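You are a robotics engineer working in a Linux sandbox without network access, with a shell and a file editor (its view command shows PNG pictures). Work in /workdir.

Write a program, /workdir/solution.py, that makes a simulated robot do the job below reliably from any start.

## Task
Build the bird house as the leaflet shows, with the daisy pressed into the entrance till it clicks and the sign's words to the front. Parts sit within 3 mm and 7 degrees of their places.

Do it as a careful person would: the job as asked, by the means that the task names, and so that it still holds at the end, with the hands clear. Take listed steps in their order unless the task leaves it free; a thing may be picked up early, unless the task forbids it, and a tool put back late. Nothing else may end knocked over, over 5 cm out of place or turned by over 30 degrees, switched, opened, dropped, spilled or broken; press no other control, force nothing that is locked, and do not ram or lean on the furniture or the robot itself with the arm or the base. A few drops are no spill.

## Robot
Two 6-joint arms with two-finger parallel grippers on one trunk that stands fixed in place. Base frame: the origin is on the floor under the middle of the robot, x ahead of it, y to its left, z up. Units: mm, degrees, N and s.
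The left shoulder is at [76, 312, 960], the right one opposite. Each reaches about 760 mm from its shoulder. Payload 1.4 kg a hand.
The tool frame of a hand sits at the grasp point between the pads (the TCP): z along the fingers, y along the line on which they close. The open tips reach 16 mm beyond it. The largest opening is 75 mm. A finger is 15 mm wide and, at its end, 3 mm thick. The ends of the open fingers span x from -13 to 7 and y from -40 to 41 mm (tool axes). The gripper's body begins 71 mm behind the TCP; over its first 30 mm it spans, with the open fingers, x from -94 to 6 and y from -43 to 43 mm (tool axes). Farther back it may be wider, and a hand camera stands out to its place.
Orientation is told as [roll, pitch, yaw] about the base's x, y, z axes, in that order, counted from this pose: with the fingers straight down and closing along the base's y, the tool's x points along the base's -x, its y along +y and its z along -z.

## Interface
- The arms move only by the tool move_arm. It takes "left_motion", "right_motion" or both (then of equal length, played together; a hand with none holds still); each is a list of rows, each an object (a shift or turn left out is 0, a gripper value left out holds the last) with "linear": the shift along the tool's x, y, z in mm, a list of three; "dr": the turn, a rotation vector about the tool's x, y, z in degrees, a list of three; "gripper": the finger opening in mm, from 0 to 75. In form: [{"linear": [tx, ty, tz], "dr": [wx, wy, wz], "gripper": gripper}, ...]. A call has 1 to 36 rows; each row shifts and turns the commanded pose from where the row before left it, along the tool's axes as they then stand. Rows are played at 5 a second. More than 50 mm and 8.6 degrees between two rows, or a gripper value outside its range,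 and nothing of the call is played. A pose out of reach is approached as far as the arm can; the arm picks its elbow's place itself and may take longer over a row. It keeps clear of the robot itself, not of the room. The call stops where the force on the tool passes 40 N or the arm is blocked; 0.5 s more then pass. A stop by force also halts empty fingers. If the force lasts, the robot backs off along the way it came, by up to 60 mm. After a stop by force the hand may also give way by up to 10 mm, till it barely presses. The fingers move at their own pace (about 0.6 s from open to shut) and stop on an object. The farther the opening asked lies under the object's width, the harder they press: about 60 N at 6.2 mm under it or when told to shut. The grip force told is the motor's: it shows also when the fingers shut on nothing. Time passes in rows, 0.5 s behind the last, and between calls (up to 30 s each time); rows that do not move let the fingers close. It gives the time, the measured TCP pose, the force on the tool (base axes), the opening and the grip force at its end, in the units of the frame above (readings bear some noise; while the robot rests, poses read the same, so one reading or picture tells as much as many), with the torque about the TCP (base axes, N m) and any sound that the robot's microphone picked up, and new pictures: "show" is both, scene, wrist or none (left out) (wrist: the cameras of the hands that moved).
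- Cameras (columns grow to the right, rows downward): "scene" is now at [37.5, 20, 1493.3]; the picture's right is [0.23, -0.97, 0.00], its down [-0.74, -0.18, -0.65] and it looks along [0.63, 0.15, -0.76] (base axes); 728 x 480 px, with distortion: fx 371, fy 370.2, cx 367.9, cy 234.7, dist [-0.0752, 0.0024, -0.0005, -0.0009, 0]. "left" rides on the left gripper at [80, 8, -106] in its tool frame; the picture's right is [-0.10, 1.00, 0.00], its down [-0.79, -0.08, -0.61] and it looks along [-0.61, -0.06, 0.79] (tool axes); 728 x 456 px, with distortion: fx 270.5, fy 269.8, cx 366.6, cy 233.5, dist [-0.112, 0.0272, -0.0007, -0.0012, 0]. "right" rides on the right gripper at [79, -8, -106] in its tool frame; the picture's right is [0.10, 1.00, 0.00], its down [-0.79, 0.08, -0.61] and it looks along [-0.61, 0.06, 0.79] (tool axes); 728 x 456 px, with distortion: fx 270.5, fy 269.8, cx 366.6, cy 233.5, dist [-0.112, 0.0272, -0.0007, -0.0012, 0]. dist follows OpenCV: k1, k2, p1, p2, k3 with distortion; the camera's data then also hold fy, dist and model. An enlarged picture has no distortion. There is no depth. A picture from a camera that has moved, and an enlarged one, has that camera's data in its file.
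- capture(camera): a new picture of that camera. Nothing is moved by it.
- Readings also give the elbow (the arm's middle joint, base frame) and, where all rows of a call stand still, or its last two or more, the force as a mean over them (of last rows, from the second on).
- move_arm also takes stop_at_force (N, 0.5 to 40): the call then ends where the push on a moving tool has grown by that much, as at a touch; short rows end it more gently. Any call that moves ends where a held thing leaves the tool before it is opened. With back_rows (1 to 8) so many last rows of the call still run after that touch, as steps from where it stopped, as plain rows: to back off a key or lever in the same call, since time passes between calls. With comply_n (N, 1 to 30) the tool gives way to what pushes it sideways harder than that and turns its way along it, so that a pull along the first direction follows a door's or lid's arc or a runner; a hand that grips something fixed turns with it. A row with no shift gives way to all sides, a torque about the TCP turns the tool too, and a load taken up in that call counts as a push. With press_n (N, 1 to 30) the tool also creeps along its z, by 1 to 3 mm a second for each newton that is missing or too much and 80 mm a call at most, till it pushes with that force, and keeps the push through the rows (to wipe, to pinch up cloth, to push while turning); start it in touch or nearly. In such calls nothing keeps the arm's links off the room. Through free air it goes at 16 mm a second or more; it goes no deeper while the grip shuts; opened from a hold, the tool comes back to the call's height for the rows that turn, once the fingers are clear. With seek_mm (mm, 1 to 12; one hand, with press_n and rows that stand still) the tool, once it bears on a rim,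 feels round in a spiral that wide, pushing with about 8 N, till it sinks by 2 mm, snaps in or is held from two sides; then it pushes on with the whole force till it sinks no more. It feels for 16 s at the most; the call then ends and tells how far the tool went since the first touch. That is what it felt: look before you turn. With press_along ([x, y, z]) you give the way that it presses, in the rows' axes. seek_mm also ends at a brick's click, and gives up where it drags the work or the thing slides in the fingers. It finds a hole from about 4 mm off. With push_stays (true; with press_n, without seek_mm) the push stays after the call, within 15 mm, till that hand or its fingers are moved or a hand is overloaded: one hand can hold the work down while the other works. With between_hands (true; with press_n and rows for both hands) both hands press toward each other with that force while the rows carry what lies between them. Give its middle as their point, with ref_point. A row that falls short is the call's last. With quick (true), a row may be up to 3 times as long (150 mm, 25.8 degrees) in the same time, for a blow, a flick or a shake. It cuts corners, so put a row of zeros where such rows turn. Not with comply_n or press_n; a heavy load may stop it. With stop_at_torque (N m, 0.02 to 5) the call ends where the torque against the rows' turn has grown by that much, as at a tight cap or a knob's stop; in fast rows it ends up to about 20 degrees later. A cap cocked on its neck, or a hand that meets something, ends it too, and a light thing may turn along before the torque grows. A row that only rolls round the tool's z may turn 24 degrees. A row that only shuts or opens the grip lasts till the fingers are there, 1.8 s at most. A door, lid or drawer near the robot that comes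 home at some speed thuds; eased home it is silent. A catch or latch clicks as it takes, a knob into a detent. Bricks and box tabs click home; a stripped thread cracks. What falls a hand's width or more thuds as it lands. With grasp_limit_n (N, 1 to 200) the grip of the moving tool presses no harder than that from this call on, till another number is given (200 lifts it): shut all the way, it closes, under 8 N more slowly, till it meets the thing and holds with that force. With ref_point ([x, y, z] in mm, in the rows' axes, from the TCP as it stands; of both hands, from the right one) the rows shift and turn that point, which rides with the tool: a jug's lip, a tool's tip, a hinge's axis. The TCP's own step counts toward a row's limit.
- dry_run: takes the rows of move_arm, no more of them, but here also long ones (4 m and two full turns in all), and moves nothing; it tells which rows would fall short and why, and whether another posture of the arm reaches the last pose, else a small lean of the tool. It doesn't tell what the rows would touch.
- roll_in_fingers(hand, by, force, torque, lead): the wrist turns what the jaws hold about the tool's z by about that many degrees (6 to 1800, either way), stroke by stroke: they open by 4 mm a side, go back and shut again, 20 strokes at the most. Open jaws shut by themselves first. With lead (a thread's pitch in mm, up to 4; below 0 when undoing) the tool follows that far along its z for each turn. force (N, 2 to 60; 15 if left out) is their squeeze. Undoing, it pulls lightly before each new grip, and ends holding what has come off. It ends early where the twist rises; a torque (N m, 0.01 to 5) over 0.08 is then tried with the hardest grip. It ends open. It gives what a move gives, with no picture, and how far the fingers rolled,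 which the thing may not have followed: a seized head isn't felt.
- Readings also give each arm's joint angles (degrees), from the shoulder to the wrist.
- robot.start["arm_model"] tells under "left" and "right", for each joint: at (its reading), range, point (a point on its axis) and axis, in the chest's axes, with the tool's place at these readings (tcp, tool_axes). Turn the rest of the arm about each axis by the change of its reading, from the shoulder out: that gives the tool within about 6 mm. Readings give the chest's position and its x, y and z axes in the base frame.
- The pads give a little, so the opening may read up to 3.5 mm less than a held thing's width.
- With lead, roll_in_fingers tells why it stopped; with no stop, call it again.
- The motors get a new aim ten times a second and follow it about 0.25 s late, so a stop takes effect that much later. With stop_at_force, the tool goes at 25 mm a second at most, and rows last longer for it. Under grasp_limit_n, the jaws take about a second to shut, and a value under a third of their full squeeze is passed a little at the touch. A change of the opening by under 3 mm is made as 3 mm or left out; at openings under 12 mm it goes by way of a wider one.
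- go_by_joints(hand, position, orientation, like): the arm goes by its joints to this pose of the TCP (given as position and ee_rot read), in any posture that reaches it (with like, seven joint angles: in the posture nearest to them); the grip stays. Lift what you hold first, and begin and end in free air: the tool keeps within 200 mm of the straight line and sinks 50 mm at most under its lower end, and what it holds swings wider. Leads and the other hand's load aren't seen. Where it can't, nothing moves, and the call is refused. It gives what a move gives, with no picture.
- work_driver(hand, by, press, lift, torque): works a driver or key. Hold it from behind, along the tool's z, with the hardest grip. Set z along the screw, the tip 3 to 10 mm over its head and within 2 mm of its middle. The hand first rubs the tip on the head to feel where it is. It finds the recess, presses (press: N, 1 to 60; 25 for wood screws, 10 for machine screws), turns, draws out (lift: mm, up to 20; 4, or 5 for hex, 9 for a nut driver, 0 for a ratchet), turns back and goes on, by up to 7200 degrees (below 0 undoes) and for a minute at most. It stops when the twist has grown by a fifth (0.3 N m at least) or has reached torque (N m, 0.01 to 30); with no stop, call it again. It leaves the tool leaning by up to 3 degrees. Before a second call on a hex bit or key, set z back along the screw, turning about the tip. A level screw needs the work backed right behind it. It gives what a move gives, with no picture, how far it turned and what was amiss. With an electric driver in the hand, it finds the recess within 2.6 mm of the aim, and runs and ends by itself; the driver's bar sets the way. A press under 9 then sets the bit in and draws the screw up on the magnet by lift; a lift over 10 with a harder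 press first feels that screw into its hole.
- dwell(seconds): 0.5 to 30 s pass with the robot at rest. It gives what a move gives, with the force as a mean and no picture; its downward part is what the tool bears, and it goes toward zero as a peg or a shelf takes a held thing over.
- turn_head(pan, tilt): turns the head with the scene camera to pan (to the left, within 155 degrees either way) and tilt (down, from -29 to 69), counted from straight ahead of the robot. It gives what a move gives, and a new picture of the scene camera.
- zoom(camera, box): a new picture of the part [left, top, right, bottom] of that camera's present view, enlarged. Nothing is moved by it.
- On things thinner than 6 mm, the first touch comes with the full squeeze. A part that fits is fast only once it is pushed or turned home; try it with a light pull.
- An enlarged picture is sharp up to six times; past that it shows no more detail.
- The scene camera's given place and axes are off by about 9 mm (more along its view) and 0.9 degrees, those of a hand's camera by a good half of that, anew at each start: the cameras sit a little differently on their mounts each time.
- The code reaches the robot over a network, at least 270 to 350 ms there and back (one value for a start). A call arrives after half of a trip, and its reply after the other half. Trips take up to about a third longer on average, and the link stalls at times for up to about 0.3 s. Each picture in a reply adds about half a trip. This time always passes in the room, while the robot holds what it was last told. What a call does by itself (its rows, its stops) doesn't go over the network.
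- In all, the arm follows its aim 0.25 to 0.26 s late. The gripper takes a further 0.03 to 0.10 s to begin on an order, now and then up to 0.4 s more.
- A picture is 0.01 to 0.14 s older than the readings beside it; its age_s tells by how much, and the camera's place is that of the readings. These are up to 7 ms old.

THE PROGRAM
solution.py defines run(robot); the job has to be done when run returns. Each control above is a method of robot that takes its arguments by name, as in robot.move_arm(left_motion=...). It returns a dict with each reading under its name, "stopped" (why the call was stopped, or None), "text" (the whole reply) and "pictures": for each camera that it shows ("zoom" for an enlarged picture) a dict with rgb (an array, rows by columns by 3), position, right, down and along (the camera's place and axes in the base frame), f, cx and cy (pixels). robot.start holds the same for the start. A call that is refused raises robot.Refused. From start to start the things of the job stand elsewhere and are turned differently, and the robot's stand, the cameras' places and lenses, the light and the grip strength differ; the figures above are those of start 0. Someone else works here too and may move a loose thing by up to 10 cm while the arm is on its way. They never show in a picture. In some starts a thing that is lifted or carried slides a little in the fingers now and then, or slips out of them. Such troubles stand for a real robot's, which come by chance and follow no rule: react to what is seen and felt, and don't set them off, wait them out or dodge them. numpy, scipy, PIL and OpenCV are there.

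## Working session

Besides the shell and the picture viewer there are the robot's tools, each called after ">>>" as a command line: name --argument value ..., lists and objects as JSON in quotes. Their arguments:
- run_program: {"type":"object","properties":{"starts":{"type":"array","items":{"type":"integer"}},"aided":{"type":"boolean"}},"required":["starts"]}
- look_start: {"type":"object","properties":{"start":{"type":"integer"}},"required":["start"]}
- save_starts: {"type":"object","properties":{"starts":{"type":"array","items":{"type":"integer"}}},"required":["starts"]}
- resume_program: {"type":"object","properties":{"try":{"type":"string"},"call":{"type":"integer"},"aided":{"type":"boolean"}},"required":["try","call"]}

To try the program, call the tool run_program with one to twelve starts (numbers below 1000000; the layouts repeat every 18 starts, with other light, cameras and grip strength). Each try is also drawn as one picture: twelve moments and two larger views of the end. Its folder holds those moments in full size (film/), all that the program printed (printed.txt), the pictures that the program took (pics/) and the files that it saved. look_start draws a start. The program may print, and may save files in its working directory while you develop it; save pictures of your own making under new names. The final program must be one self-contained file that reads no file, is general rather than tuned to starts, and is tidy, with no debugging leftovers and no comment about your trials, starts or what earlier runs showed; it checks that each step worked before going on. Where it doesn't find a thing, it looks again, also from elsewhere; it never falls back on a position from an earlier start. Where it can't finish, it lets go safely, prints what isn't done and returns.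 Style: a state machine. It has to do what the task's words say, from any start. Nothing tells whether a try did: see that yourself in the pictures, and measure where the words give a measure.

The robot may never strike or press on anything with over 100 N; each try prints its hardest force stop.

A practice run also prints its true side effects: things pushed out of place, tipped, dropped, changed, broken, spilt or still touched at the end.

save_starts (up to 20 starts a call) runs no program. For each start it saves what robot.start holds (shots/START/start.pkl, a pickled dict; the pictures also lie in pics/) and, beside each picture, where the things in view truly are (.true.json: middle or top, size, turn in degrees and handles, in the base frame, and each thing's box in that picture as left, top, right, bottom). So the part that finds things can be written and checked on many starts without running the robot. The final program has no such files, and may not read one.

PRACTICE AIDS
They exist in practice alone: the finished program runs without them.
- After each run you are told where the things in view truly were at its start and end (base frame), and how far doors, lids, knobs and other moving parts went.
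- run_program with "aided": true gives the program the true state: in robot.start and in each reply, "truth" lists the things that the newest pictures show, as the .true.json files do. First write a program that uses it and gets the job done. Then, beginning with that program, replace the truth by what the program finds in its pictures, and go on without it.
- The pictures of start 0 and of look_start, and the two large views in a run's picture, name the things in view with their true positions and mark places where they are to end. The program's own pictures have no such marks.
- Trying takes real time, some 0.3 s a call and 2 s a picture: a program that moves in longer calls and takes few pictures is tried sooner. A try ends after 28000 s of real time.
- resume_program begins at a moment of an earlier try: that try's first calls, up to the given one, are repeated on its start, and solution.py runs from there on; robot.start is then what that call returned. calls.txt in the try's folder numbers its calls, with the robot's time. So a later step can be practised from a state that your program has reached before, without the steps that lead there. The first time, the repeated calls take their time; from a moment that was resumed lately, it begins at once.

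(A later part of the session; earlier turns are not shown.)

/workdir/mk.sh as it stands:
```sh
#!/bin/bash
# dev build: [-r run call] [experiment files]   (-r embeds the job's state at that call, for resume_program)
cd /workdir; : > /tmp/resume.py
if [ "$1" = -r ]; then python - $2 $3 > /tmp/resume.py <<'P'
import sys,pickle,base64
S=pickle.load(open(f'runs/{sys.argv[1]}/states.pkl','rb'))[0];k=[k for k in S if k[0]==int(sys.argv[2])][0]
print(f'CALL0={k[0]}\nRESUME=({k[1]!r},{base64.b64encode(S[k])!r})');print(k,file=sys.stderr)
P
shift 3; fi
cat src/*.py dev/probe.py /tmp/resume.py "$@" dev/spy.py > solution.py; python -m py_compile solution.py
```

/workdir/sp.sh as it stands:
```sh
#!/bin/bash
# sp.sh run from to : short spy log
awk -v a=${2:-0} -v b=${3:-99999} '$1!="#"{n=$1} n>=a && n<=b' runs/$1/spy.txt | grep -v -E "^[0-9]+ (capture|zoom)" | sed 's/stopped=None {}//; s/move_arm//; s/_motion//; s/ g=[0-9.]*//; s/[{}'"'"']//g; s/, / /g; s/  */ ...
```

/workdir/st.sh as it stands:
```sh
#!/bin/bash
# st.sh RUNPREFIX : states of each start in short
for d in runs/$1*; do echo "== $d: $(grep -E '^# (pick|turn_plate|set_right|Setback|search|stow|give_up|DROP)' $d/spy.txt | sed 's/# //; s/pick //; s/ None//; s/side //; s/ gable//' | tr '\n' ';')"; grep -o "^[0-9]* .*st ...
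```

```bash
cd /workdir && sleep 560; cat /tmp/a0 /tmp/a1 | awk '{print $1,$2,$3,$4,$6, (index($0,"NOWAY")?"NOWAY":""), (index($0,"Setback")?"SETBACK":"")}' | sort -n | paste - - -
```

```text
18 0 22s calls=262 built=14  	19 1 44s calls=298 built=14  	20 2 42s calls=272 built=14  
21 3 38s calls=280 built=14  	22 4 51s calls=282 built=14  	23 5 41s calls=259 built=14  
24 6 44s calls=283 built=14  	25 7 50s calls=278 built=14  	26 8 46s calls=271 built=14  
27 9 28s calls=261 built=14  	28 10 42s calls=263 built=14  	29 11 51s calls=288 built=14  
30 12 64s calls=279 built=14  	31 13 85s calls=313 built=14  	32 14 42s calls=260 built=14  
33 15 49s calls=298 built=14  	34 16 37s calls=284 built=14  	35 17 37s calls=281 built=14  
36 0 24s calls=262 built=14  	37 1 49s calls=298 built=14  	38 2 43s calls=275 built=14  
39 3 36s calls=280 built=14  	40 4 38s calls=280 built=14  	41 5 27s calls=260 built=14  
42 6 48s calls=282 built=14  	43 7 56s calls=278 built=14  	44 8 39s calls=270 built=14  
45 9 27s calls=260 built=14  	46 10 29s calls=262 built=14  	47 11 41s calls=288 built=14  
48 12 55s calls=284 built=14  	49 13 89s calls=308 built=14  	50 14 46s calls=260 built=14  
51 15 51s calls=299 built=14  	52 16 40s calls=281 built=14  	
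```

```bash
cd /workdir && cp -r src bak/src_039 && ./mk.sh && cat /tmp/a1 | tail -1 | cut -c1-60
```

```text
52 16 40s calls=281 rows=2584 built=14 pos:L20/20 pos:R20/30
```

>>> run_program --starts '[152,155,156,157,158,159,160,161,162,163,164,165]'

```text
start 152: the program ran to its end; ended at 1323 s after 706 calls; force stops 0; side effects: none; picture: runs/039_start152/film.png
truly, at the start (base frame, mm): lawn plate middle [533.0, 44.0, 758.0], turned 106.0 degrees; corner post middle [436.0, 457.0, 812.0], turned -86.0 degrees; corner post middle [440.0, 387.0, 812.0], turned -86.0 degrees; corner post middle [445.0, 317.0, 812.0], turned -86.0 degrees; corner post middle [449.0, 247.0, 812.0], turned -86.0 degrees; side wall middle [528.0, 423.0, 806.0], turned -86.0 degrees; side wall middle [536.0, 293.0, 806.0], turned -86.0 degrees; plain gable middle [638.0, 429.0, 833.0], turned -86.0 degrees; entrance gable middle [646.0, 300.0, 833.0], turned -86.0 degrees; pitched roof middle [625.0, -200.0, 802.0], turned -90.0 degrees; picket fence middle [435.0, -160.0, 782.0], turned -90.0 degrees; picket fence middle [435.0, -260.0, 782.0], turned -90.0 degrees; garden sign middle [515.0, -340.0, 800.0], turned -90.0 degrees; wooden bird middle [702.0, -363.0, 772.0], turned -160.0 degrees; daisy ring middle [505.0, -170.0, 768.0], turned -90.0 degrees; art brush middle [390.0, -540.0, 755.0], turned -90.0 degrees
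truly, at the end (base frame, mm): lawn plate middle [469.0, 33.0, 758.0], turned -91.0 degrees; corner post middle [449.0, 75.0, 811.0], turned -89.0 degrees; corner post middle [448.0, -9.0, 811.0], turned 88.0 degrees; entrance gable middle [449.0, 32.0, 843.0], turned -91.0 degrees; pitched roof middle [490.0, 33.0, 900.0], turned -90.0 degrees; picket fence middle [402.0, 94.0, 780.0], turned -91.0 degrees; picket fence middle [400.0, -26.0, 780.0], turned -91.0 degrees; garden sign middle [423.0, 107.0, 798.0], turned -91.0 degrees; wooden bird middle [490.0, 34.0, 957.0], turned -90.0 degrees; daisy ring middle [444.0, 32.0, 850.0], turned -107.0 degrees; art brush middle [390.0, -540.0, 755.0], turned -90.0 degrees; gel swatch tile middle [490.0, -540.0, 751.0], turned -90.0 degrees; gel swatch tile middle [490.0, -450.0, 751.0], turned -90.0 degrees; gel pot lid middle [500.0, -680.0, 783.0], turned -90.0 degrees; gel pot middle [500.0, -680.0, 768.0], turned -90.0 degrees
truly, parts that move: thirty second key slides from 0 (shut) to 2 (open) mm: -0 at the start, -0 to -0 on the way, -0 at the end; sixty second key slides from 0 (shut) to 2 (open) mm: -0 at the start, -0 to -0 on the way, -0 at the end
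The bird house is built.
cpu 142.641832464 calls 706 t 1320.9

start 155: the program ran to its end; ended at 1479 s after 780 calls; force stops 0; side effects: none; picture: runs/039_start155/film.png
truly, at the start (base frame, mm): lawn plate middle [550.0, -13.0, 758.0], turned 92.0 degrees; corner post middle [415.0, 366.0, 812.0], turned -84.0 degrees; corner post middle [423.0, 296.0, 812.0], turned -84.0 degrees; corner post middle [431.0, 227.0, 812.0], turned -84.0 degrees; corner post middle [439.0, 157.0, 812.0], turned -84.0 degrees; side wall middle [509.0, 336.0, 806.0], turned -84.0 degrees; side wall middle [524.0, 207.0, 806.0], turned -84.0 degrees; plain gable middle [619.0, 348.0, 833.0], turned -84.0 degrees; entrance gable middle [633.0, 219.0, 833.0], turned -84.0 degrees; pitched roof middle [613.0, -246.0, 802.0], turned -91.0 degrees; picket fence middle [424.0, -203.0, 782.0], turned -91.0 degrees; picket fence middle [422.0, -303.0, 782.0], turned -91.0 degrees; garden sign middle [501.0, -384.0, 800.0], turned -91.0 degrees; wooden bird middle [656.0, -378.0, 778.0], turned 24.0 degrees; daisy ring middle [501.0, -268.0, 768.0], turned -120.0 degrees; art brush middle [390.0, -590.0, 755.0], turned -90.0 degrees
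truly, at the end (base frame, mm): lawn plate middle [454.0, 17.0, 758.0], turned -91.0 degrees; corner post middle [435.0, 60.0, 811.0], turned -89.0 degrees; corner post middle [519.0, 58.0, 811.0], turned -93.0 degrees; corner post middle [517.0, -26.0, 811.0], turned -91.0 degrees; corner post middle [433.0, -25.0, 811.0], turned 88.0 degrees; side wall middle [477.0, 59.0, 816.0], turned 178.0 degrees; side wall middle [475.0, -25.0, 816.0], turned 178.0 degrees; plain gable middle [518.0, 15.0, 843.0], turned -91.0 degrees; entrance gable middle [434.0, 17.0, 843.0], turned -91.0 degrees; pitched roof middle [475.0, 16.0, 900.0], turned -91.0 degrees; picket fence middle [387.0, 79.0, 780.0], turned -91.0 degrees; picket fence middle [385.0, -42.0, 780.0], turned -91.0 degrees; garden sign middle [410.0, 91.0, 798.0], turned -92.0 degrees; wooden bird middle [475.0, 18.0, 957.0], turned -92.0 degrees; daisy ring middle [429.0, 17.0, 850.0], turned 88.0 degrees; art brush middle [390.0, -590.0, 755.0], turned -90.0 degrees
Setback: the fingers are stopped short of the entrance gable.
   at call 412
The bird house is built.
cpu 166.906838648 calls 780 t 1477.1

start 156: the program ran to its end; ended at 1426 s after 714 calls; force stops 0; side effects: none; picture: runs/039_start156/film.png
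truly, at the start (base frame, mm): lawn plate middle [350.0, 42.0, 758.0], turned -82.0 degrees; corner post middle [223.0, 446.0, 812.0], turned -88.0 degrees; corner post middle [226.0, 376.0, 812.0], turned -88.0 degrees; corner post middle [228.0, 306.0, 812.0], turned -88.0 degrees; corner post middle [231.0, 236.0, 812.0], turned -88.0 degrees; side wall middle [315.0, 409.0, 806.0], turned -88.0 degrees; side wall middle [319.0, 279.0, 806.0], turned -88.0 degrees; plain gable middle [425.0, 413.0, 833.0], turned -88.0 degrees; entrance gable middle [429.0, 283.0, 833.0], turned -88.0 degrees; pitched roof middle [418.0, -203.0, 802.0], turned -89.0 degrees; picket fence middle [227.0, -168.0, 782.0], turned -89.0 degrees; picket fence middle [230.0, -268.0, 782.0], turned -89.0 degrees; garden sign middle [312.0, -346.0, 800.0], turned -89.0 degrees; wooden bird middle [468.0, -333.0, 778.0], turned -167.0 degrees; daisy ring middle [260.0, -373.0, 768.0], turned -1.0 degrees; roof board middle [339.0, -250.0, 759.0], turned -89.0 degrees
truly, at the end (base frame, mm): lawn plate middle [434.0, 24.0, 758.0], turned -91.0 degrees; corner post middle [413.0, -18.0, 811.0], turned 178.0 degrees; corner post middle [414.0, 66.0, 811.0], turned -89.0 degrees; entrance gable middle [413.0, 25.0, 843.0], turned -91.0 degrees; pitched roof middle [454.0, 24.0, 900.0], turned -91.0 degrees; picket fence middle [366.0, 84.0, 780.0], turned -90.0 degrees; picket fence middle [365.0, -35.0, 780.0], turned -91.0 degrees; garden sign middle [389.0, 98.0, 798.0], turned -87.0 degrees; wooden bird middle [454.0, 26.0, 957.0], turned -90.0 degrees; daisy ring middle [408.0, 25.0, 850.0], turned 89.0 degrees; art brush middle [190.0, -540.0, 755.0], turned -90.0 degrees; gel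 swatch tile middle [290.0, -540.0, 751.0], turned -90.0 degrees; gel swatch tile middle [290.0, -450.0, 751.0], turned -90.0 degrees; gel pot lid middle [300.0, -680.0, 783.0], turned -90.0 degrees; thirty second key middle [457.0, -509.0, 849.0], slid to -0.0 (shut 0.0, open 2.0); sixty second key middle [457.0, -539.0, 849.0], slid to -0.0 (shut 0.0, open 2.0)
truly, parts that move: thirty second key slides from 0 (shut) to 2 (open) mm: -0 at the start, -0 to -0 on the way, -0 at the end; sixty second key slides from 0 (shut) to 2 (open) mm: -0 at the start, -0 to -0 on the way, -0 at the end; glue nozzle turns from 0 (shut) to 120 (open) degrees: 120 at the start, 120 to 120 on the way, 120 at the end
The bird house is built.
cpu 179.210479949 calls 714 t 1424.1

start 157: the program ran to its end; ended at 1703 s after 853 calls; force stops 0; side effects: none; picture: runs/039_start157/film.png
truly, at the start (base frame, mm): lawn plate middle [456.0, -74.0, 758.0], turned -168.0 degrees; corner post middle [279.0, 340.0, 812.0], turned -91.0 degrees; corner post middle [278.0, 270.0, 812.0], turned -91.0 degrees; corner post middle [277.0, 200.0, 812.0], turned -91.0 degrees; corner post middle [276.0, 130.0, 812.0], turned -91.0 degrees; side wall middle [368.0, 299.0, 806.0], turned -91.0 degrees; side wall middle [366.0, 169.0, 806.0], turned -91.0 degrees; plain gable middle [478.0, 297.0, 833.0], turned -91.0 degrees; entrance gable middle [476.0, 167.0, 833.0], turned -91.0 degrees; pitched roof middle [465.0, -292.0, 802.0], turned -91.0 degrees; picket fence middle [276.0, -250.0, 782.0], turned -91.0 degrees; picket fence middle [275.0, -350.0, 782.0], turned -91.0 degrees; garden sign middle [354.0, -431.0, 800.0], turned -91.0 degrees; wooden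 bird middle [572.0, -418.0, 757.0], turned 91.0 degrees; daisy ring middle [351.0, -286.0, 768.0], turned -29.0 degrees; roof board middle [385.0, -336.0, 759.0], turned -91.0 degrees
truly, at the end (base frame, mm): lawn plate middle [427.0, -27.0, 758.0], turned -91.0 degrees; corner post middle [408.0, 15.0, 811.0], turned 179.0 degrees; corner post middle [491.0, 15.0, 811.0], turned -1.0 degrees; corner post middle [407.0, -69.0, 811.0], turned -2.0 degrees; plain gable middle [491.0, -27.0, 843.0], turned -91.0 degrees; entrance gable middle [407.0, -27.0, 843.0], turned -90.0 degrees; pitched roof middle [449.0, -27.0, 900.0], turned -90.0 degrees; picket fence middle [359.0, 34.0, 780.0], turned -90.0 degrees; picket fence middle [358.0, -87.0, 780.0], turned 89.0 degrees; garden sign middle [382.0, 47.0, 798.0], turned -91.0 degrees; wooden bird middle [449.0, -26.0, 957.0], turned -91.0 degrees; daisy ring middle [402.0, -27.0, 850.0], turned -90.0 degrees; art brush middle [240.0, -640.0, 755.0], turned -90.0 degrees; gel swatch tile middle [340.0, -550.0, 751.0], turned -90.0 degrees; gel swatch tile middle [340.0, -640.0, 751.0], turned -90.0 degrees; blue t-shirt middle [321.0, 743.0, 782.0], its own corners (two of the hem, then the upper outer ends) [[325.0, 664.0, 751.0], [317.0, 736.0, 751.0], [419.0, 792.0, 751.0], [244.0, 688.0, 751.0]], the middle of its top edge [343.0, 827.0, 755.0], 21% lying open
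truly, parts that move: thirty second key slides from 0 (shut) to 2 (open) mm: -0 at the start, -0 to -0 on the way, -0 at the end; sixty second key slides from 0 (shut) to 2 (open) mm: -0 at the start, -0 to -0 on the way, -0 at the end
Setback: the plate or board is not where it was.
   at call 678
The bird house is built.
cpu 265.389409229 calls 853 t 1701.2

start 158: the program ran to its end; ended at 1366 s after 729 calls; force stops 0; side effects: none; picture: runs/039_start158/film.png
truly, at the start (base frame, mm): lawn plate middle [472.0, 0.0, 758.0], turned -171.0 degrees; corner post middle [380.0, 410.0, 812.0], turned -91.0 degrees; corner post middle [379.0, 340.0, 812.0], turned -91.0 degrees; corner post middle [379.0, 270.0, 812.0], turned -91.0 degrees; corner post middle [378.0, 200.0, 812.0], turned -91.0 degrees; side wall middle [469.0, 369.0, 806.0], turned -91.0 degrees; side wall middle [468.0, 239.0, 806.0], turned -91.0 degrees; plain gable middle [579.0, 368.0, 833.0], turned -91.0 degrees; entrance gable middle [578.0, 238.0, 833.0], turned -91.0 degrees; pitched roof middle [575.0, -250.0, 802.0], turned -90.0 degrees; picket fence middle [385.0, -210.0, 782.0], turned -90.0 degrees; picket fence middle [385.0, -310.0, 782.0], turned -90.0 degrees; garden sign middle [465.0, -390.0, 800.0], turned -90.0 degrees; wooden bird middle [644.0, -379.0, 778.0], turned -170.0 degrees; daisy ring middle [380.0, -409.0, 768.0], turned 0.0 degrees; art brush middle [340.0, -590.0, 755.0], turned -90.0 degrees
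truly, at the end (base frame, mm): lawn plate middle [429.0, 19.0, 758.0], turned -91.0 degrees; corner post middle [410.0, 62.0, 811.0], turned -89.0 degrees; corner post middle [409.0, -23.0, 811.0], turned -91.0 degrees; entrance gable middle [409.0, 20.0, 843.0], turned -91.0 degrees; pitched roof middle [450.0, 19.0, 900.0], turned -91.0 degrees; picket fence middle [362.0, 80.0, 780.0], turned -91.0 degrees; picket fence middle [360.0, -40.0, 780.0], turned -91.0 degrees; garden sign middle [384.0, 93.0, 798.0], turned -92.0 degrees; wooden bird middle [450.0, 21.0, 957.0], turned -91.0 degrees; daisy ring middle [404.0, 20.0, 850.0], turned 89.0 degrees; art brush middle [340.0, -590.0, 755.0], turned -90.0 degrees; gel swatch tile middle [440.0, -500.0, 751.0], turned -90.0 degrees; gel swatch tile middle [440.0, -590.0, 751.0], turned -90.0 degrees; gel pot lid middle [450.0, -730.0, 783.0], turned -90.0 degrees; gel pot middle [450.0, -730.0, 768.0], turned -90.0 degrees; blue t-shirt middle [421.0, 793.0, 782.0], its own corners (two of the hem, then the upper outer ends) [[426.0, 714.0, 751.0], [417.0, 786.0, 751.0], [519.0, 842.0, 751.0], [344.0, 738.0, 751.0]], the middle of its top edge [443.0, 877.0, 755.0], 21% lying open
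truly, parts that move: thirty second key slides from 0 (shut) to 2 (open) mm: -0 at the start, -0 to -0 on the way, -0 at the end; sixty second key slides from 0 (shut) to 2 (open) mm: -0 at the start, -0 to -0 on the way, -0 at the end
The bird house is built.
cpu 156.34842478 calls 729 t 1363.7

start 159: the program ran to its end; ended at 1452 s after 766 calls; force stops 0; side effects: none; picture: runs/039_start159/film.png
truly, at the start (base frame, mm): lawn plate middle [369.0, 77.0, 758.0], turned 71.0 degrees; corner post middle [285.0, 460.0, 812.0], turned -90.0 degrees; corner post middle [285.0, 390.0, 812.0], turned -90.0 degrees; corner post middle [285.0, 320.0, 812.0], turned -90.0 degrees; corner post middle [285.0, 250.0, 812.0], turned -90.0 degrees; side wall middle [375.0, 420.0, 806.0], turned -90.0 degrees; side wall middle [375.0, 290.0, 806.0], turned -90.0 degrees; plain gable middle [485.0, 420.0, 833.0], turned -90.0 degrees; entrance gable middle [485.0, 290.0, 833.0], turned -90.0 degrees; pitched roof middle [494.0, -174.0, 802.0], turned -89.0 degrees; picket fence middle [304.0, -137.0, 782.0], turned -89.0 degrees; picket fence middle [306.0, -237.0, 782.0], turned -89.0 degrees; garden sign middle [387.0, -316.0, 800.0], turned -89.0 degrees; wooden bird middle [506.0, -348.0, 778.0], turned -14.0 degrees; daisy ring middle [371.0, -95.0, 768.0], turned -90.0 degrees; roof board middle [415.0, -220.0, 759.0], turned -89.0 degrees
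truly, at the end (base frame, mm): lawn plate middle [433.0, 42.0, 758.0], turned -89.0 degrees; corner post middle [413.0, 84.0, 811.0], turned -177.0 degrees; corner post middle [497.0, 85.0, 811.0], turned -180.0 degrees; corner post middle [414.0, 0.0, 811.0], turned -179.0 degrees; plain gable middle [497.0, 42.0, 843.0], turned -90.0 degrees; entrance gable middle [414.0, 41.0, 843.0], turned -90.0 degrees; pitched roof middle [455.0, 42.0, 900.0], turned -89.0 degrees; picket fence middle [365.0, 101.0, 780.0], turned -89.0 degrees; picket fence middle [366.0, -19.0, 780.0], turned -90.0 degrees; garden sign middle [387.0, 115.0, 798.0], turned -91.0 degrees; wooden bird middle [455.0, 44.0, 957.0], turned -89.0 degrees; daisy ring middle [408.0, 41.0, 850.0], turned 90.0 degrees; art brush middle [240.0, -540.0, 755.0], turned -90.0 degrees; gel swatch tile middle [340.0, -540.0, 751.0], turned -90.0 degrees; gel swatch tile middle [340.0, -450.0, 751.0], turned -90.0 degrees; gel pot lid middle [350.0, -680.0, 783.0], turned -90.0 degrees
truly, parts that move: thirty second key slides from 0 (shut) to 2 (open) mm: -0 at the start, -0 to -0 on the way, -0 at the end; sixty second key slides from 0 (shut) to 2 (open) mm: -0 at the start, -0 to -0 on the way, -0 at the end
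The bird house is built.
cpu 159.615563239 calls 766 t 1450.2

start 160: the program ran to its end; ended at 1430 s after 731 calls; force stops 0; side effects: none; picture: runs/039_start160/film.png
truly, at the start (base frame, mm): lawn plate middle [418.0, -63.0, 758.0], turned 5.0 degrees; corner post middle [289.0, 336.0, 812.0], turned -93.0 degrees; corner post middle [286.0, 266.0, 812.0], turned -93.0 degrees; corner post middle [282.0, 196.0, 812.0], turned -93.0 degrees; corner post middle [279.0, 126.0, 812.0], turned -93.0 degrees; side wall middle [377.0, 292.0, 806.0], turned -93.0 degrees; side wall middle [371.0, 162.0, 806.0], turned -93.0 degrees; plain gable middle [487.0, 286.0, 833.0], turned -93.0 degrees; entrance gable middle [481.0, 156.0, 833.0], turned -93.0 degrees; pitched roof middle [462.0, -291.0, 802.0], turned -94.0 degrees; picket fence middle [275.0, -239.0, 782.0], turned -94.0 degrees; picket fence middle [268.0, -339.0, 782.0], turned -94.0 degrees; garden sign middle [343.0, -424.0, 800.0], turned -94.0 degrees; wooden bird middle [521.0, -451.0, 778.0], turned -134.0 degrees; daisy ring middle [326.0, -338.0, 768.0], turned -20.0 degrees; roof board middle [379.0, -331.0, 759.0], turned -94.0 degrees
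truly, at the end (base frame, mm): lawn plate middle [434.0, -32.0, 758.0], turned -90.0 degrees; corner post middle [414.0, -74.0, 811.0], turned 179.0 degrees; corner post middle [498.0, 10.0, 811.0], turned 0.0 degrees; corner post middle [414.0, 10.0, 811.0], turned -178.0 degrees; plain gable middle [497.0, -32.0, 843.0], turned -90.0 degrees; entrance gable middle [414.0, -33.0, 843.0], turned -90.0 degrees; pitched roof middle [455.0, -33.0, 900.0], turned -90.0 degrees; picket fence middle [365.0, 27.0, 780.0], turned -90.0 degrees; picket fence middle [366.0, -93.0, 780.0], turned 90.0 degrees; garden sign middle [387.0, 40.0, 798.0], turned -90.0 degrees; wooden bird middle [455.0, -31.0, 957.0], turned -90.0 degrees; daisy ring middle [409.0, -33.0, 850.0], turned -89.0 degrees; art brush middle [240.0, -640.0, 755.0], turned -90.0 degrees; gel swatch tile middle [340.0, -550.0, 751.0], turned -90.0 degrees; gel swatch tile middle [340.0, -640.0, 751.0], turned -90.0 degrees; blue t-shirt middle [321.0, 743.0, 782.0], its own corners (two of the hem, then the upper outer ends) [[325.0, 664.0, 751.0], [317.0, 736.0, 751.0], [419.0, 792.0, 751.0], [244.0, 688.0, 751.0]], the middle of its top edge [343.0, 827.0, 755.0], 21% lying open
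truly, parts that move: thirty second key slides from 0 (shut) to 2 (open) mm: -0 at the start, -0 to -0 on the way, -0 at the end; sixty second key slides from 0 (shut) to 2 (open) mm: -0 at the start, -0 to -0 on the way, -0 at the end
Setback: the entrance gable has slid in the fingers.
   at call 395
The bird house is built.
cpu 165.469396981 calls 731 t 1427.5

start 161: the program ran to its end; ended at 1439 s after 764 calls; force stops 0; side effects: none; picture: runs/039_start161/film.png
truly, at the start (base frame, mm): lawn plate middle [375.0, 7.0, 758.0], turned -99.0 degrees; corner post middle [277.0, 422.0, 812.0], turned -90.0 degrees; corner post middle [277.0, 352.0, 812.0], turned -90.0 degrees; corner post middle [278.0, 282.0, 812.0], turned -90.0 degrees; corner post middle [278.0, 212.0, 812.0], turned -90.0 degrees; side wall middle [367.0, 383.0, 806.0], turned -90.0 degrees; side wall middle [368.0, 253.0, 806.0], turned -90.0 degrees; plain gable middle [477.0, 384.0, 833.0], turned -90.0 degrees; entrance gable middle [478.0, 254.0, 833.0], turned -90.0 degrees; pitched roof middle [475.0, -231.0, 802.0], turned -84.0 degrees; picket fence middle [282.0, -210.0, 782.0], turned -84.0 degrees; picket fence middle [292.0, -310.0, 782.0], turned -84.0 degrees; garden sign middle [379.0, -382.0, 800.0], turned -84.0 degrees; wooden bird middle [514.0, -388.0, 778.0], turned -173.0 degrees; daisy ring middle [359.0, -200.0, 768.0], turned -170.0 degrees; roof board middle [399.0, -284.0, 759.0], turned -84.0 degrees
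truly, at the end (base frame, mm): lawn plate middle [431.0, 34.0, 758.0], turned -89.0 degrees; corner post middle [412.0, -8.0, 811.0], turned -179.0 degrees; corner post middle [410.0, 76.0, 811.0], turned 3.0 degrees; entrance gable middle [411.0, 33.0, 843.0], turned -89.0 degrees; pitched roof middle [453.0, 34.0, 900.0], turned -88.0 degrees; picket fence middle [362.0, 93.0, 780.0], turned -89.0 degrees; picket fence middle [364.0, -27.0, 780.0], turned 91.0 degrees; garden sign middle [384.0, 106.0, 798.0], turned -90.0 degrees; wooden bird middle [453.0, 35.0, 957.0], turned -89.0 degrees; daisy ring middle [406.0, 33.0, 850.0], turned 91.0 degrees; art brush middle [240.0, -590.0, 755.0], turned -90.0 degrees; gel swatch tile middle [340.0, -500.0, 751.0], turned -90.0 degrees; gel swatch tile middle [340.0, -590.0, 751.0], turned -90.0 degrees; gel pot lid middle [350.0, -730.0, 783.0], turned -90.0 degrees; thirty second key middle [507.0, -559.0, 849.0], slid to -0.0 (shut 0.0, open 2.0); gel pot middle [350.0, -730.0, 768.0], turned -90.0 degrees
truly, parts that move: thirty second key slides from 0 (shut) to 2 (open) mm: -0 at the start, -0 to -0 on the way, -0 at the end; sixty second key slides from 0 (shut) to 2 (open) mm: -0 at the start, -0 to -0 on the way, -0 at the end
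The bird house is built.
cpu 170.748607455 calls 764 t 1436.7

start 162: the program ran to its end; ended at 1234 s after 665 calls; force stops 0; side effects: none; picture: runs/039_start162/film.png
truly, at the start (base frame, mm): lawn plate middle [487.0, 36.0, 758.0], turned -91.0 degrees; corner post middle [377.0, 444.0, 812.0], turned -96.0 degrees; corner post middle [370.0, 374.0, 812.0], turned -96.0 degrees; corner post middle [362.0, 304.0, 812.0], turned -96.0 degrees; corner post middle [355.0, 235.0, 812.0], turned -96.0 degrees; side wall middle [462.0, 395.0, 806.0], turned -96.0 degrees; side wall middle [449.0, 265.0, 806.0], turned -96.0 degrees; plain gable middle [572.0, 384.0, 833.0], turned -96.0 degrees; entrance gable middle [558.0, 254.0, 833.0], turned -96.0 degrees; pitched roof middle [573.0, -189.0, 802.0], turned -89.0 degrees; picket fence middle [382.0, -154.0, 782.0], turned -89.0 degrees; picket fence middle [385.0, -254.0, 782.0], turned -89.0 degrees; garden sign middle [467.0, -332.0, 800.0], turned -89.0 degrees; wooden bird middle [582.0, -333.0, 779.0], turned -89.0 degrees; daisy ring middle [467.0, -214.0, 768.0], turned -94.0 degrees; art brush middle [340.0, -540.0, 755.0], turned -90.0 degrees
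truly, at the end (base frame, mm): lawn plate middle [434.0, 32.0, 758.0], turned -89.0 degrees; corner post middle [414.0, -10.0, 811.0], turned -92.0 degrees; corner post middle [497.0, 75.0, 811.0], turned -89.0 degrees; corner post middle [498.0, -9.0, 811.0], turned -90.0 degrees; corner post middle [413.0, 74.0, 811.0], turned -88.0 degrees; side wall middle [456.0, 74.0, 816.0], turned -179.0 degrees; side wall middle [457.0, -9.0, 816.0], turned -179.0 degrees; plain gable middle [498.0, 34.0, 843.0], turned -89.0 degrees; entrance gable middle [415.0, 32.0, 843.0], turned -89.0 degrees; pitched roof middle [456.0, 33.0, 900.0], turned -89.0 degrees; picket fence middle [365.0, 92.0, 780.0], turned -89.0 degrees; picket fence middle [366.0, -29.0, 780.0], turned -89.0 degrees; garden sign middle [387.0, 105.0, 798.0], turned -89.0 degrees; wooden bird middle [456.0, 34.0, 957.0], turned -90.0 degrees; daisy ring middle [409.0, 32.0, 850.0], turned 91.0 degrees; art brush middle [340.0, -540.0, 755.0], turned -90.0 degrees
Setback: the roof is not where it was.
   at call 584
The bird house is built.
cpu 123.209550109 calls 665 t 1231.9

start 163: the program ran to its end; ended at 1427 s after 754 calls; force stops 0; side effects: none; picture: runs/039_start163/film.png
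truly, at the start (base frame, mm): lawn plate middle [385.0, 25.0, 758.0], turned -6.0 degrees; corner post middle [282.0, 452.0, 812.0], turned -88.0 degrees; corner post middle [285.0, 382.0, 812.0], turned -88.0 degrees; corner post middle [287.0, 312.0, 812.0], turned -88.0 degrees; corner post middle [290.0, 242.0, 812.0], turned -88.0 degrees; side wall middle [373.0, 415.0, 806.0], turned -88.0 degrees; side wall middle [379.0, 285.0, 806.0], turned -88.0 degrees; plain gable middle [483.0, 420.0, 833.0], turned -88.0 degrees; entrance gable middle [488.0, 290.0, 833.0], turned -88.0 degrees; pitched roof middle [490.0, -195.0, 802.0], turned -89.0 degrees; picket fence middle [299.0, -159.0, 782.0], turned -89.0 degrees; picket fence middle [302.0, -259.0, 782.0], turned -89.0 degrees; garden sign middle [383.0, -337.0, 800.0], turned -89.0 degrees; wooden bird middle [458.0, -357.0, 763.0], turned 107.0 degrees; daisy ring middle [386.0, -142.0, 768.0], turned -2.0 degrees; roof board middle [411.0, -241.0, 759.0], turned -89.0 degrees
truly, at the end (base frame, mm): lawn plate middle [433.0, 33.0, 758.0], turned -90.0 degrees; corner post middle [413.0, -9.0, 811.0], turned 177.0 degrees; corner post middle [497.0, 75.0, 811.0], turned 180.0 degrees; corner post middle [498.0, -9.0, 811.0], turned 0.0 degrees; corner post middle [414.0, 75.0, 811.0], turned 180.0 degrees; side wall middle [456.0, 75.0, 816.0], turned 180.0 degrees; side wall middle [456.0, -9.0, 816.0], turned -180.0 degrees; plain gable middle [498.0, 34.0, 843.0], turned -90.0 degrees; entrance gable middle [414.0, 34.0, 843.0], turned -90.0 degrees; pitched roof middle [456.0, 34.0, 900.0], turned -90.0 degrees; picket fence middle [365.0, 93.0, 780.0], turned -89.0 degrees; picket fence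 middle [365.0, -27.0, 780.0], turned -90.0 degrees; garden sign middle [387.0, 106.0, 798.0], turned -90.0 degrees; wooden bird middle [456.0, 35.0, 957.0], turned -90.0 degrees; daisy ring middle [409.0, 34.0, 850.0], turned -90.0 degrees; art brush middle [240.0, -540.0, 755.0], turned -90.0 degrees
truly, parts that move: thirty second key slides from 0 (shut) to 2 (open) mm: -0 at the start, -0 to -0 on the way, -0 at the end
The bird house is built.
cpu 161.667505502 calls 754 t 1425.5

start 164: the program ran to its end; ended at 1457 s after 782 calls; force stops 0; side effects: none; picture: runs/039_start164/film.png
truly, at the start (base frame, mm): lawn plate middle [557.0, 98.0, 758.0], turned 179.0 degrees; corner post middle [420.0, 497.0, 812.0], turned -90.0 degrees; corner post middle [420.0, 427.0, 812.0], turned -90.0 degrees; corner post middle [421.0, 357.0, 812.0], turned -90.0 degrees; corner post middle [421.0, 287.0, 812.0], turned -90.0 degrees; side wall middle [510.0, 457.0, 806.0], turned -90.0 degrees; side wall middle [511.0, 327.0, 806.0], turned -90.0 degrees; plain gable middle [620.0, 458.0, 833.0], turned -90.0 degrees; entrance gable middle [621.0, 328.0, 833.0], turned -90.0 degrees; pitched roof middle [615.0, -149.0, 802.0], turned -92.0 degrees; picket fence middle [427.0, -103.0, 782.0], turned -92.0 degrees; picket fence middle [423.0, -203.0, 782.0], turned -92.0 degrees; garden sign middle [501.0, -285.0, 800.0], turned -92.0 degrees; wooden bird middle [674.0, -299.0, 778.0], turned -23.0 degrees; daisy ring middle [494.0, -148.0, 768.0], turned 70.0 degrees; art brush middle [390.0, -490.0, 755.0], turned -90.0 degrees
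truly, at the end (base frame, mm): lawn plate middle [453.0, 74.0, 758.0], turned -89.0 degrees; corner post middle [433.0, 116.0, 811.0], turned -89.0 degrees; corner post middle [434.0, 32.0, 811.0], turned -1.0 degrees; entrance gable middle [434.0, 74.0, 843.0], turned -89.0 degrees; pitched roof middle [476.0, 74.0, 900.0], turned -89.0 degrees; picket fence middle [385.0, 133.0, 780.0], turned -89.0 degrees; picket fence middle [386.0, 14.0, 780.0], turned -90.0 degrees; garden sign middle [407.0, 147.0, 798.0], turned -90.0 degrees; wooden bird middle [475.0, 75.0, 957.0], turned -90.0 degrees; daisy ring middle [429.0, 74.0, 850.0], turned -74.0 degrees; art brush middle [390.0, -490.0, 755.0], turned -90.0 degrees; gel pot lid middle [500.0, -630.0, 783.0], turned -90.0 degrees; gel swatch tile middle [490.0, -490.0, 751.0], turned -90.0 degrees; gel pot middle [500.0, -630.0, 768.0], turned -90.0 degrees; gel swatch tile middle [490.0, -400.0, 751.0], turned -90.0 degrees; wall board middle [530.0, 392.0, 763.0], turned -90.0 degrees
truly, parts that move: thirty second key slides from 0 (shut) to 2 (open) mm: -0 at the start, -0 to -0 on the way, -0 at the end
Setback: the fingers are stopped short of the bird.
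   at call 665
The bird house is built.
cpu 188.723941777 calls 782 t 1454.8

start 165: the program ran to its end; ended at 1413 s after 741 calls; force stops 0; side effects: none; picture: runs/039_start165/film.png
truly, at the start (base frame, mm): lawn plate middle [331.0, 16.0, 758.0], turned -99.0 degrees; corner post middle [224.0, 416.0, 812.0], turned -92.0 degrees; corner post middle [221.0, 346.0, 812.0], turned -92.0 degrees; corner post middle [218.0, 276.0, 812.0], turned -92.0 degrees; corner post middle [216.0, 206.0, 812.0], turned -92.0 degrees; side wall middle [312.0, 372.0, 806.0], turned -92.0 degrees; side wall middle [307.0, 242.0, 806.0], turned -92.0 degrees; plain gable middle [422.0, 368.0, 833.0], turned -92.0 degrees; entrance gable middle [417.0, 238.0, 833.0], turned -92.0 degrees; pitched roof middle [436.0, -233.0, 802.0], turned -96.0 degrees; picket fence middle [252.0, -172.0, 782.0], turned -96.0 degrees; picket fence middle [241.0, -271.0, 782.0], turned -96.0 degrees; garden sign middle [311.0, -360.0, 800.0], turned -96.0 degrees; wooden bird middle [425.0, -376.0, 779.0], turned -96.0 degrees; daisy ring middle [325.0, -214.0, 768.0], turned 32.0 degrees; roof board middle [352.0, -269.0, 759.0], turned -96.0 degrees
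truly, at the end (base frame, mm): lawn plate middle [431.0, 27.0, 758.0], turned -91.0 degrees; corner post middle [411.0, -15.0, 811.0], turned 179.0 degrees; corner post middle [411.0, 69.0, 811.0], turned -88.0 degrees; entrance gable middle [412.0, 26.0, 843.0], turned -91.0 degrees; pitched roof middle [453.0, 26.0, 900.0], turned -90.0 degrees; picket fence middle [364.0, 87.0, 780.0], turned -90.0 degrees; picket fence middle [362.0, -32.0, 780.0], turned -91.0 degrees; garden sign middle [386.0, 100.0, 798.0], turned -90.0 degrees; wooden bird middle [453.0, 28.0, 957.0], turned -91.0 degrees; daisy ring middle [406.0, 26.0, 850.0], turned -91.0 degrees; art brush middle [190.0, -590.0, 755.0], turned -90.0 degrees; gel swatch tile middle [290.0, -500.0, 751.0], turned -90.0 degrees; gel swatch tile middle [290.0, -590.0, 751.0], turned -90.0 degrees; thirty second key middle [457.0, -559.0, 849.0], slid to -0.0 (shut 0.0, open 2.0); sixty second key middle [457.0, -589.0, 849.0], slid to -0.0 (shut 0.0, open 2.0); gel pot lid middle [300.0, -730.0, 783.0], turned -90.0 degrees
truly, parts that move: thirty second key slides from 0 (shut) to 2 (open) mm: -0 at the start, -0 to -0 on the way, -0 at the end; sixty second key slides from 0 (shut) to 2 (open) mm: -0 at the start, -0 to -0 on the way, -0 at the end
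The bird house is built.
cpu 144.736414145 calls 741 t 1411.0
```

```bash
cd /workdir && ./st.sh 039_start155; ./sp.sh 039_start155 398 432 150; grep -E "^(40[0-9]|41[0-9]|42[0-9]|43[0-2]) " runs/039_start155/vision.txt | grep -v "post\|side wall" | cut -c1-130
```

```text
== runs/039_start155: post 2 L20/40;turn_plate post;turn_plate post;post 0 R20/50;post 1 L20/30;post 3 L20/30;wall 4 L71/50;wall 5 L71/50;plain 6 L71/40;entrance 7 L71/40;Setback: the fingers are stopped short of the entrance.;entrance 7 L71/40;daisy 8 R30/-10;sign 9 R48/50;fence 10 R64/40;fence 11 R64/35;roof 12 R14/30;bird R14/40;bird 13 R53/40;set_right bird;
505:snap 
398 left: 36 t=726.9 p=[280.7 515.3 1011.7] r=[3.5 -9.8 45.1] f=[1.3 0.1 0.9] gap=75.2 
399 left: 7 t=729.1 p=[196.9 527.1 1020.1] r=[0.5 -5.4 55.1] f=[1.8 1.6 0.6] gap=75.2 
400 turn_head pan: 0 tilt: 52 t=730.4 p=[194.1 -528.2 1018.1] r=[0.3 -4.6 -54.9] f=[-0.3 -0.2 0.7] gap=28.4 
# choose plain gable None
# plan_righting plain gable None
# pick entrance gable 7 L71/40
403 left: 32 t=739.6 p=[619.6 219.5 912.2] r=[1.4 -36.1 7.7] f=[0.9 -0.2 0.6] gap=75.2 
406 left: 3 t=742.6 p=[625.4 218.4 891.3] r=[1.4 -36.2 7.7] f=[7.4 -0.6 1.3] gap=75.2 
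407 left: 1 t=743.7 p=[625.9 219.4 887.0] r=[1.6 -35.2 7.8] f=[-1.8 1.0 -0.3] gap=75.2 
408 left: 1 t=744.7 p=[626.5 218.7 887.4] r=[1.5 -35.5 7.5] f=[5.1 -1.1 1.6] gap=75.2 
409 left: 1 t=745.7 p=[625.8 218.4 886.3] r=[1.6 -35.3 7.5] f=[0.5 0.7 -0.1] gap=75.2 
410 left: 1 t=746.8 p=[624.4 218.3 883.9] r=[1.6 -35.4 7.4] f=[3.1 -1.2 0.6] gap=75.2 
411 left: 1 t=747.8 p=[624.7 218.9 887.1] r=[1.1 -35.2 8.3] f=[-5.3 0.9 -1.1] gap=75.2 
412 left: 6 t=749.8 p=[634.0 215.8 876.5] r=[1.3 -36.9 7.7] f=[3.6 0.0 1.6] gap=75.2 
# Setback: the fingers are stopped short of the entrance gable.
# recover entrance gable 7 L71/40
413 left: 4 t=751.5 p=[634.9 218.2 876.6] r=[1.5 -36.6 7.8] f=[2.5 -1.2 1.3] gap=75.2 
414 left: 7 t=753.7 p=[621.5 218.9 899.4] r=[2.1 -35.2 7.3] f=[-0.2 1.1 -0.8] gap=75.2 
# survey entrance gable 7 L71/40
415 left: 32 t=761.3 p=[194.6 525.6 1020.3] r=[0.0 -5.4 55.3] f=[-1.6 -3.9 -3.4] gap=75.2 
416 turn_head pan: 0 tilt: 52 t=762.6 p=[194.1 -528.2 1018.1] r=[0.3 -4.6 -54.9] f=[-0.3 0.1 0.1] gap=28.4 
# choose entrance gable None
# plan_righting entrance gable None
# pick entrance gable 7 L71/40
420 left: 32 t=772.3 p=[626.1 217.9 912.6] r=[1.8 -36.0 7.9] f=[7.6 -1.9 1.3] gap=75.2 
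423 left: 3 t=775.0 p=[631.7 219.0 895.1] r=[1.6 -34.0 7.7] f=[-0.9 -0.3 0.6] gap=75.2 
424 left: 1 t=776.0 p=[632.5 218.9 889.6] r=[1.2 -33.4 7.8] f=[-9.0 0.8 -1.7] gap=75.2 
425 left: 1 t=777.1 p=[632.1 219.0 889.2] r=[1.3 -33.4 7.8] f=[-0.7 0.4 0.5] gap=75.2 
426 left: 1 t=778.1 p=[630.9 218.0 887.5] r=[1.3 -33.4 7.9] f=[8.7 -0.5 1.2] gap=75.2 
427 left: 1 t=779.1 p=[631.3 218.9 889.6] r=[1.4 -33.2 8.0] f=[-0.4 -0.1 -0.3] gap=75.2 
428 left: 1 t=780.2 p=[633.3 219.4 894.2] r=[1.2 -33.5 8.1] f=[4.9 -1.9 0.0] gap=75.2 
429 left: 6 t=782.2 p=[637.7 219.1 870.2] r=[1.7 -33.8 7.4] f=[-2.2 0.2 -0.2] gap=75.2 
430 left: 1 t=783.3 p=[637.5 219.1 866.9] r=[1.7 -33.5 7.4] f=[-1.0 -0.4 0.8] gap=75.2 
431 left: 1 t=784.3 p=[638.9 219.3 866.4] r=[1.3 -33.2 8.0] f=[0.1 -0.6 0.5] gap=75.2 
432 left: 1 t=786.0 p=[638.9 219.6 866.1] r=[1.1 -33.3 8.1] f=[0.9 -0.3 1.3] gap=69.6 
401 plate sup=0.99 n=159 d=[ 0.    0.    0.01 -0.   -0.   -0.  ] at=[445.1  36.6 766. ] yaw=-90.4 up=1.00
401 left sup=0.85 n=403 d=[-0.03 -0.02  0.    0.   -0.    0.02] at=[524.7 295.1 756. ] yaw=-83.1 up=1.00
401 right sup=0.77 n=158 d=[-0.03  0.06  0.02 -0.   -0.   -0.  ] at=[ 527.4 -269.   756. ] yaw=-90.3 up=1.00
402 plain gable sup=0.78 n=42 d=[-0.18 -0.64  0.22 -0.32  0.37 -0.39] at=[508.7  35.6 766.1] yaw=89.6 up=1.00
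404 left sup=0.88 n=80 d=[ 0.87 -1.36 -1.46 -0.37 -0.11  0.01] at=[523.4 294.1 754.5] yaw=-83.1 up=1.00
404 left sup=0.88 n=80 d=[ 0.87 -1.36 -1.46 -0.37 -0.11  0.01] at=[523.4 294.1 754.5] yaw=-83.1 up=1.00
405 entrance gable sup=0.82 n=164 d=[-0.66  0.22  0.38  0.15  0.26 -0.04] at=[620.5 240.3 754.3] yaw=-83.1 up=1.00
405 entrance gable sup=0.82 n=164 d=[-0.68  0.22  0.38  0.16  0.27 -0.04] at=[620.5 240.3 754.3] yaw=-83.1 up=1.00
417 plate sup=0.99 n=159 d=[-0.   -0.    0.01 -0.   -0.   -0.  ] at=[445.1  36.6 766. ] yaw=-90.4 up=1.00
417 left sup=0.86 n=403 d=[-0.    0.02  0.   -0.   -0.   -0.01] at=[524.7 295.1 756. ] yaw=-83.1 up=1.00
417 right sup=0.77 n=160 d=[ 0.01  0.06  0.02 -0.   -0.    0.01] at=[ 527.5 -269.   756. ] yaw=-90.3 up=1.00
418 entrance gable sup=0.55 n=173 d=[-0.58  5.49  0.19 -0.16  0.35  0.38] at=[626.7 241.8 755.8] yaw=-82.7 up=1.00
419 plain gable sup=0.78 n=42 d=[-0.18 -0.64  0.22 -0.32  0.37 -0.39] at=[508.7  35.6 766.1] yaw=89.6 up=1.00
421 left sup=0.78 n=79 d=[ 0.13 -0.48 -0.66 -0.22 -0.11 -0.18] at=[524.2 294.9 755.3] yaw=-83.3 up=1.00
421 left sup=0.78 n=79 d=[ 0.13 -0.48 -0.66 -0.22 -0.11 -0.18] at=[524.2 294.9 755.3] yaw=-83.3 up=1.00
422 entrance gable sup=0.64 n=164 d=[-0.23 -2.17  0.6  -1.42  0.08 -0.43] at=[624.  241.3 755.7] yaw=-83.3 up=1.00
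422 entrance gable sup=0.80 n=164 d=[ 0.1  -3.71  0.95 -1.92 -0.16 -0.18] at=[622.6 240.8 756. ] yaw=-83.0 up=1.00
```

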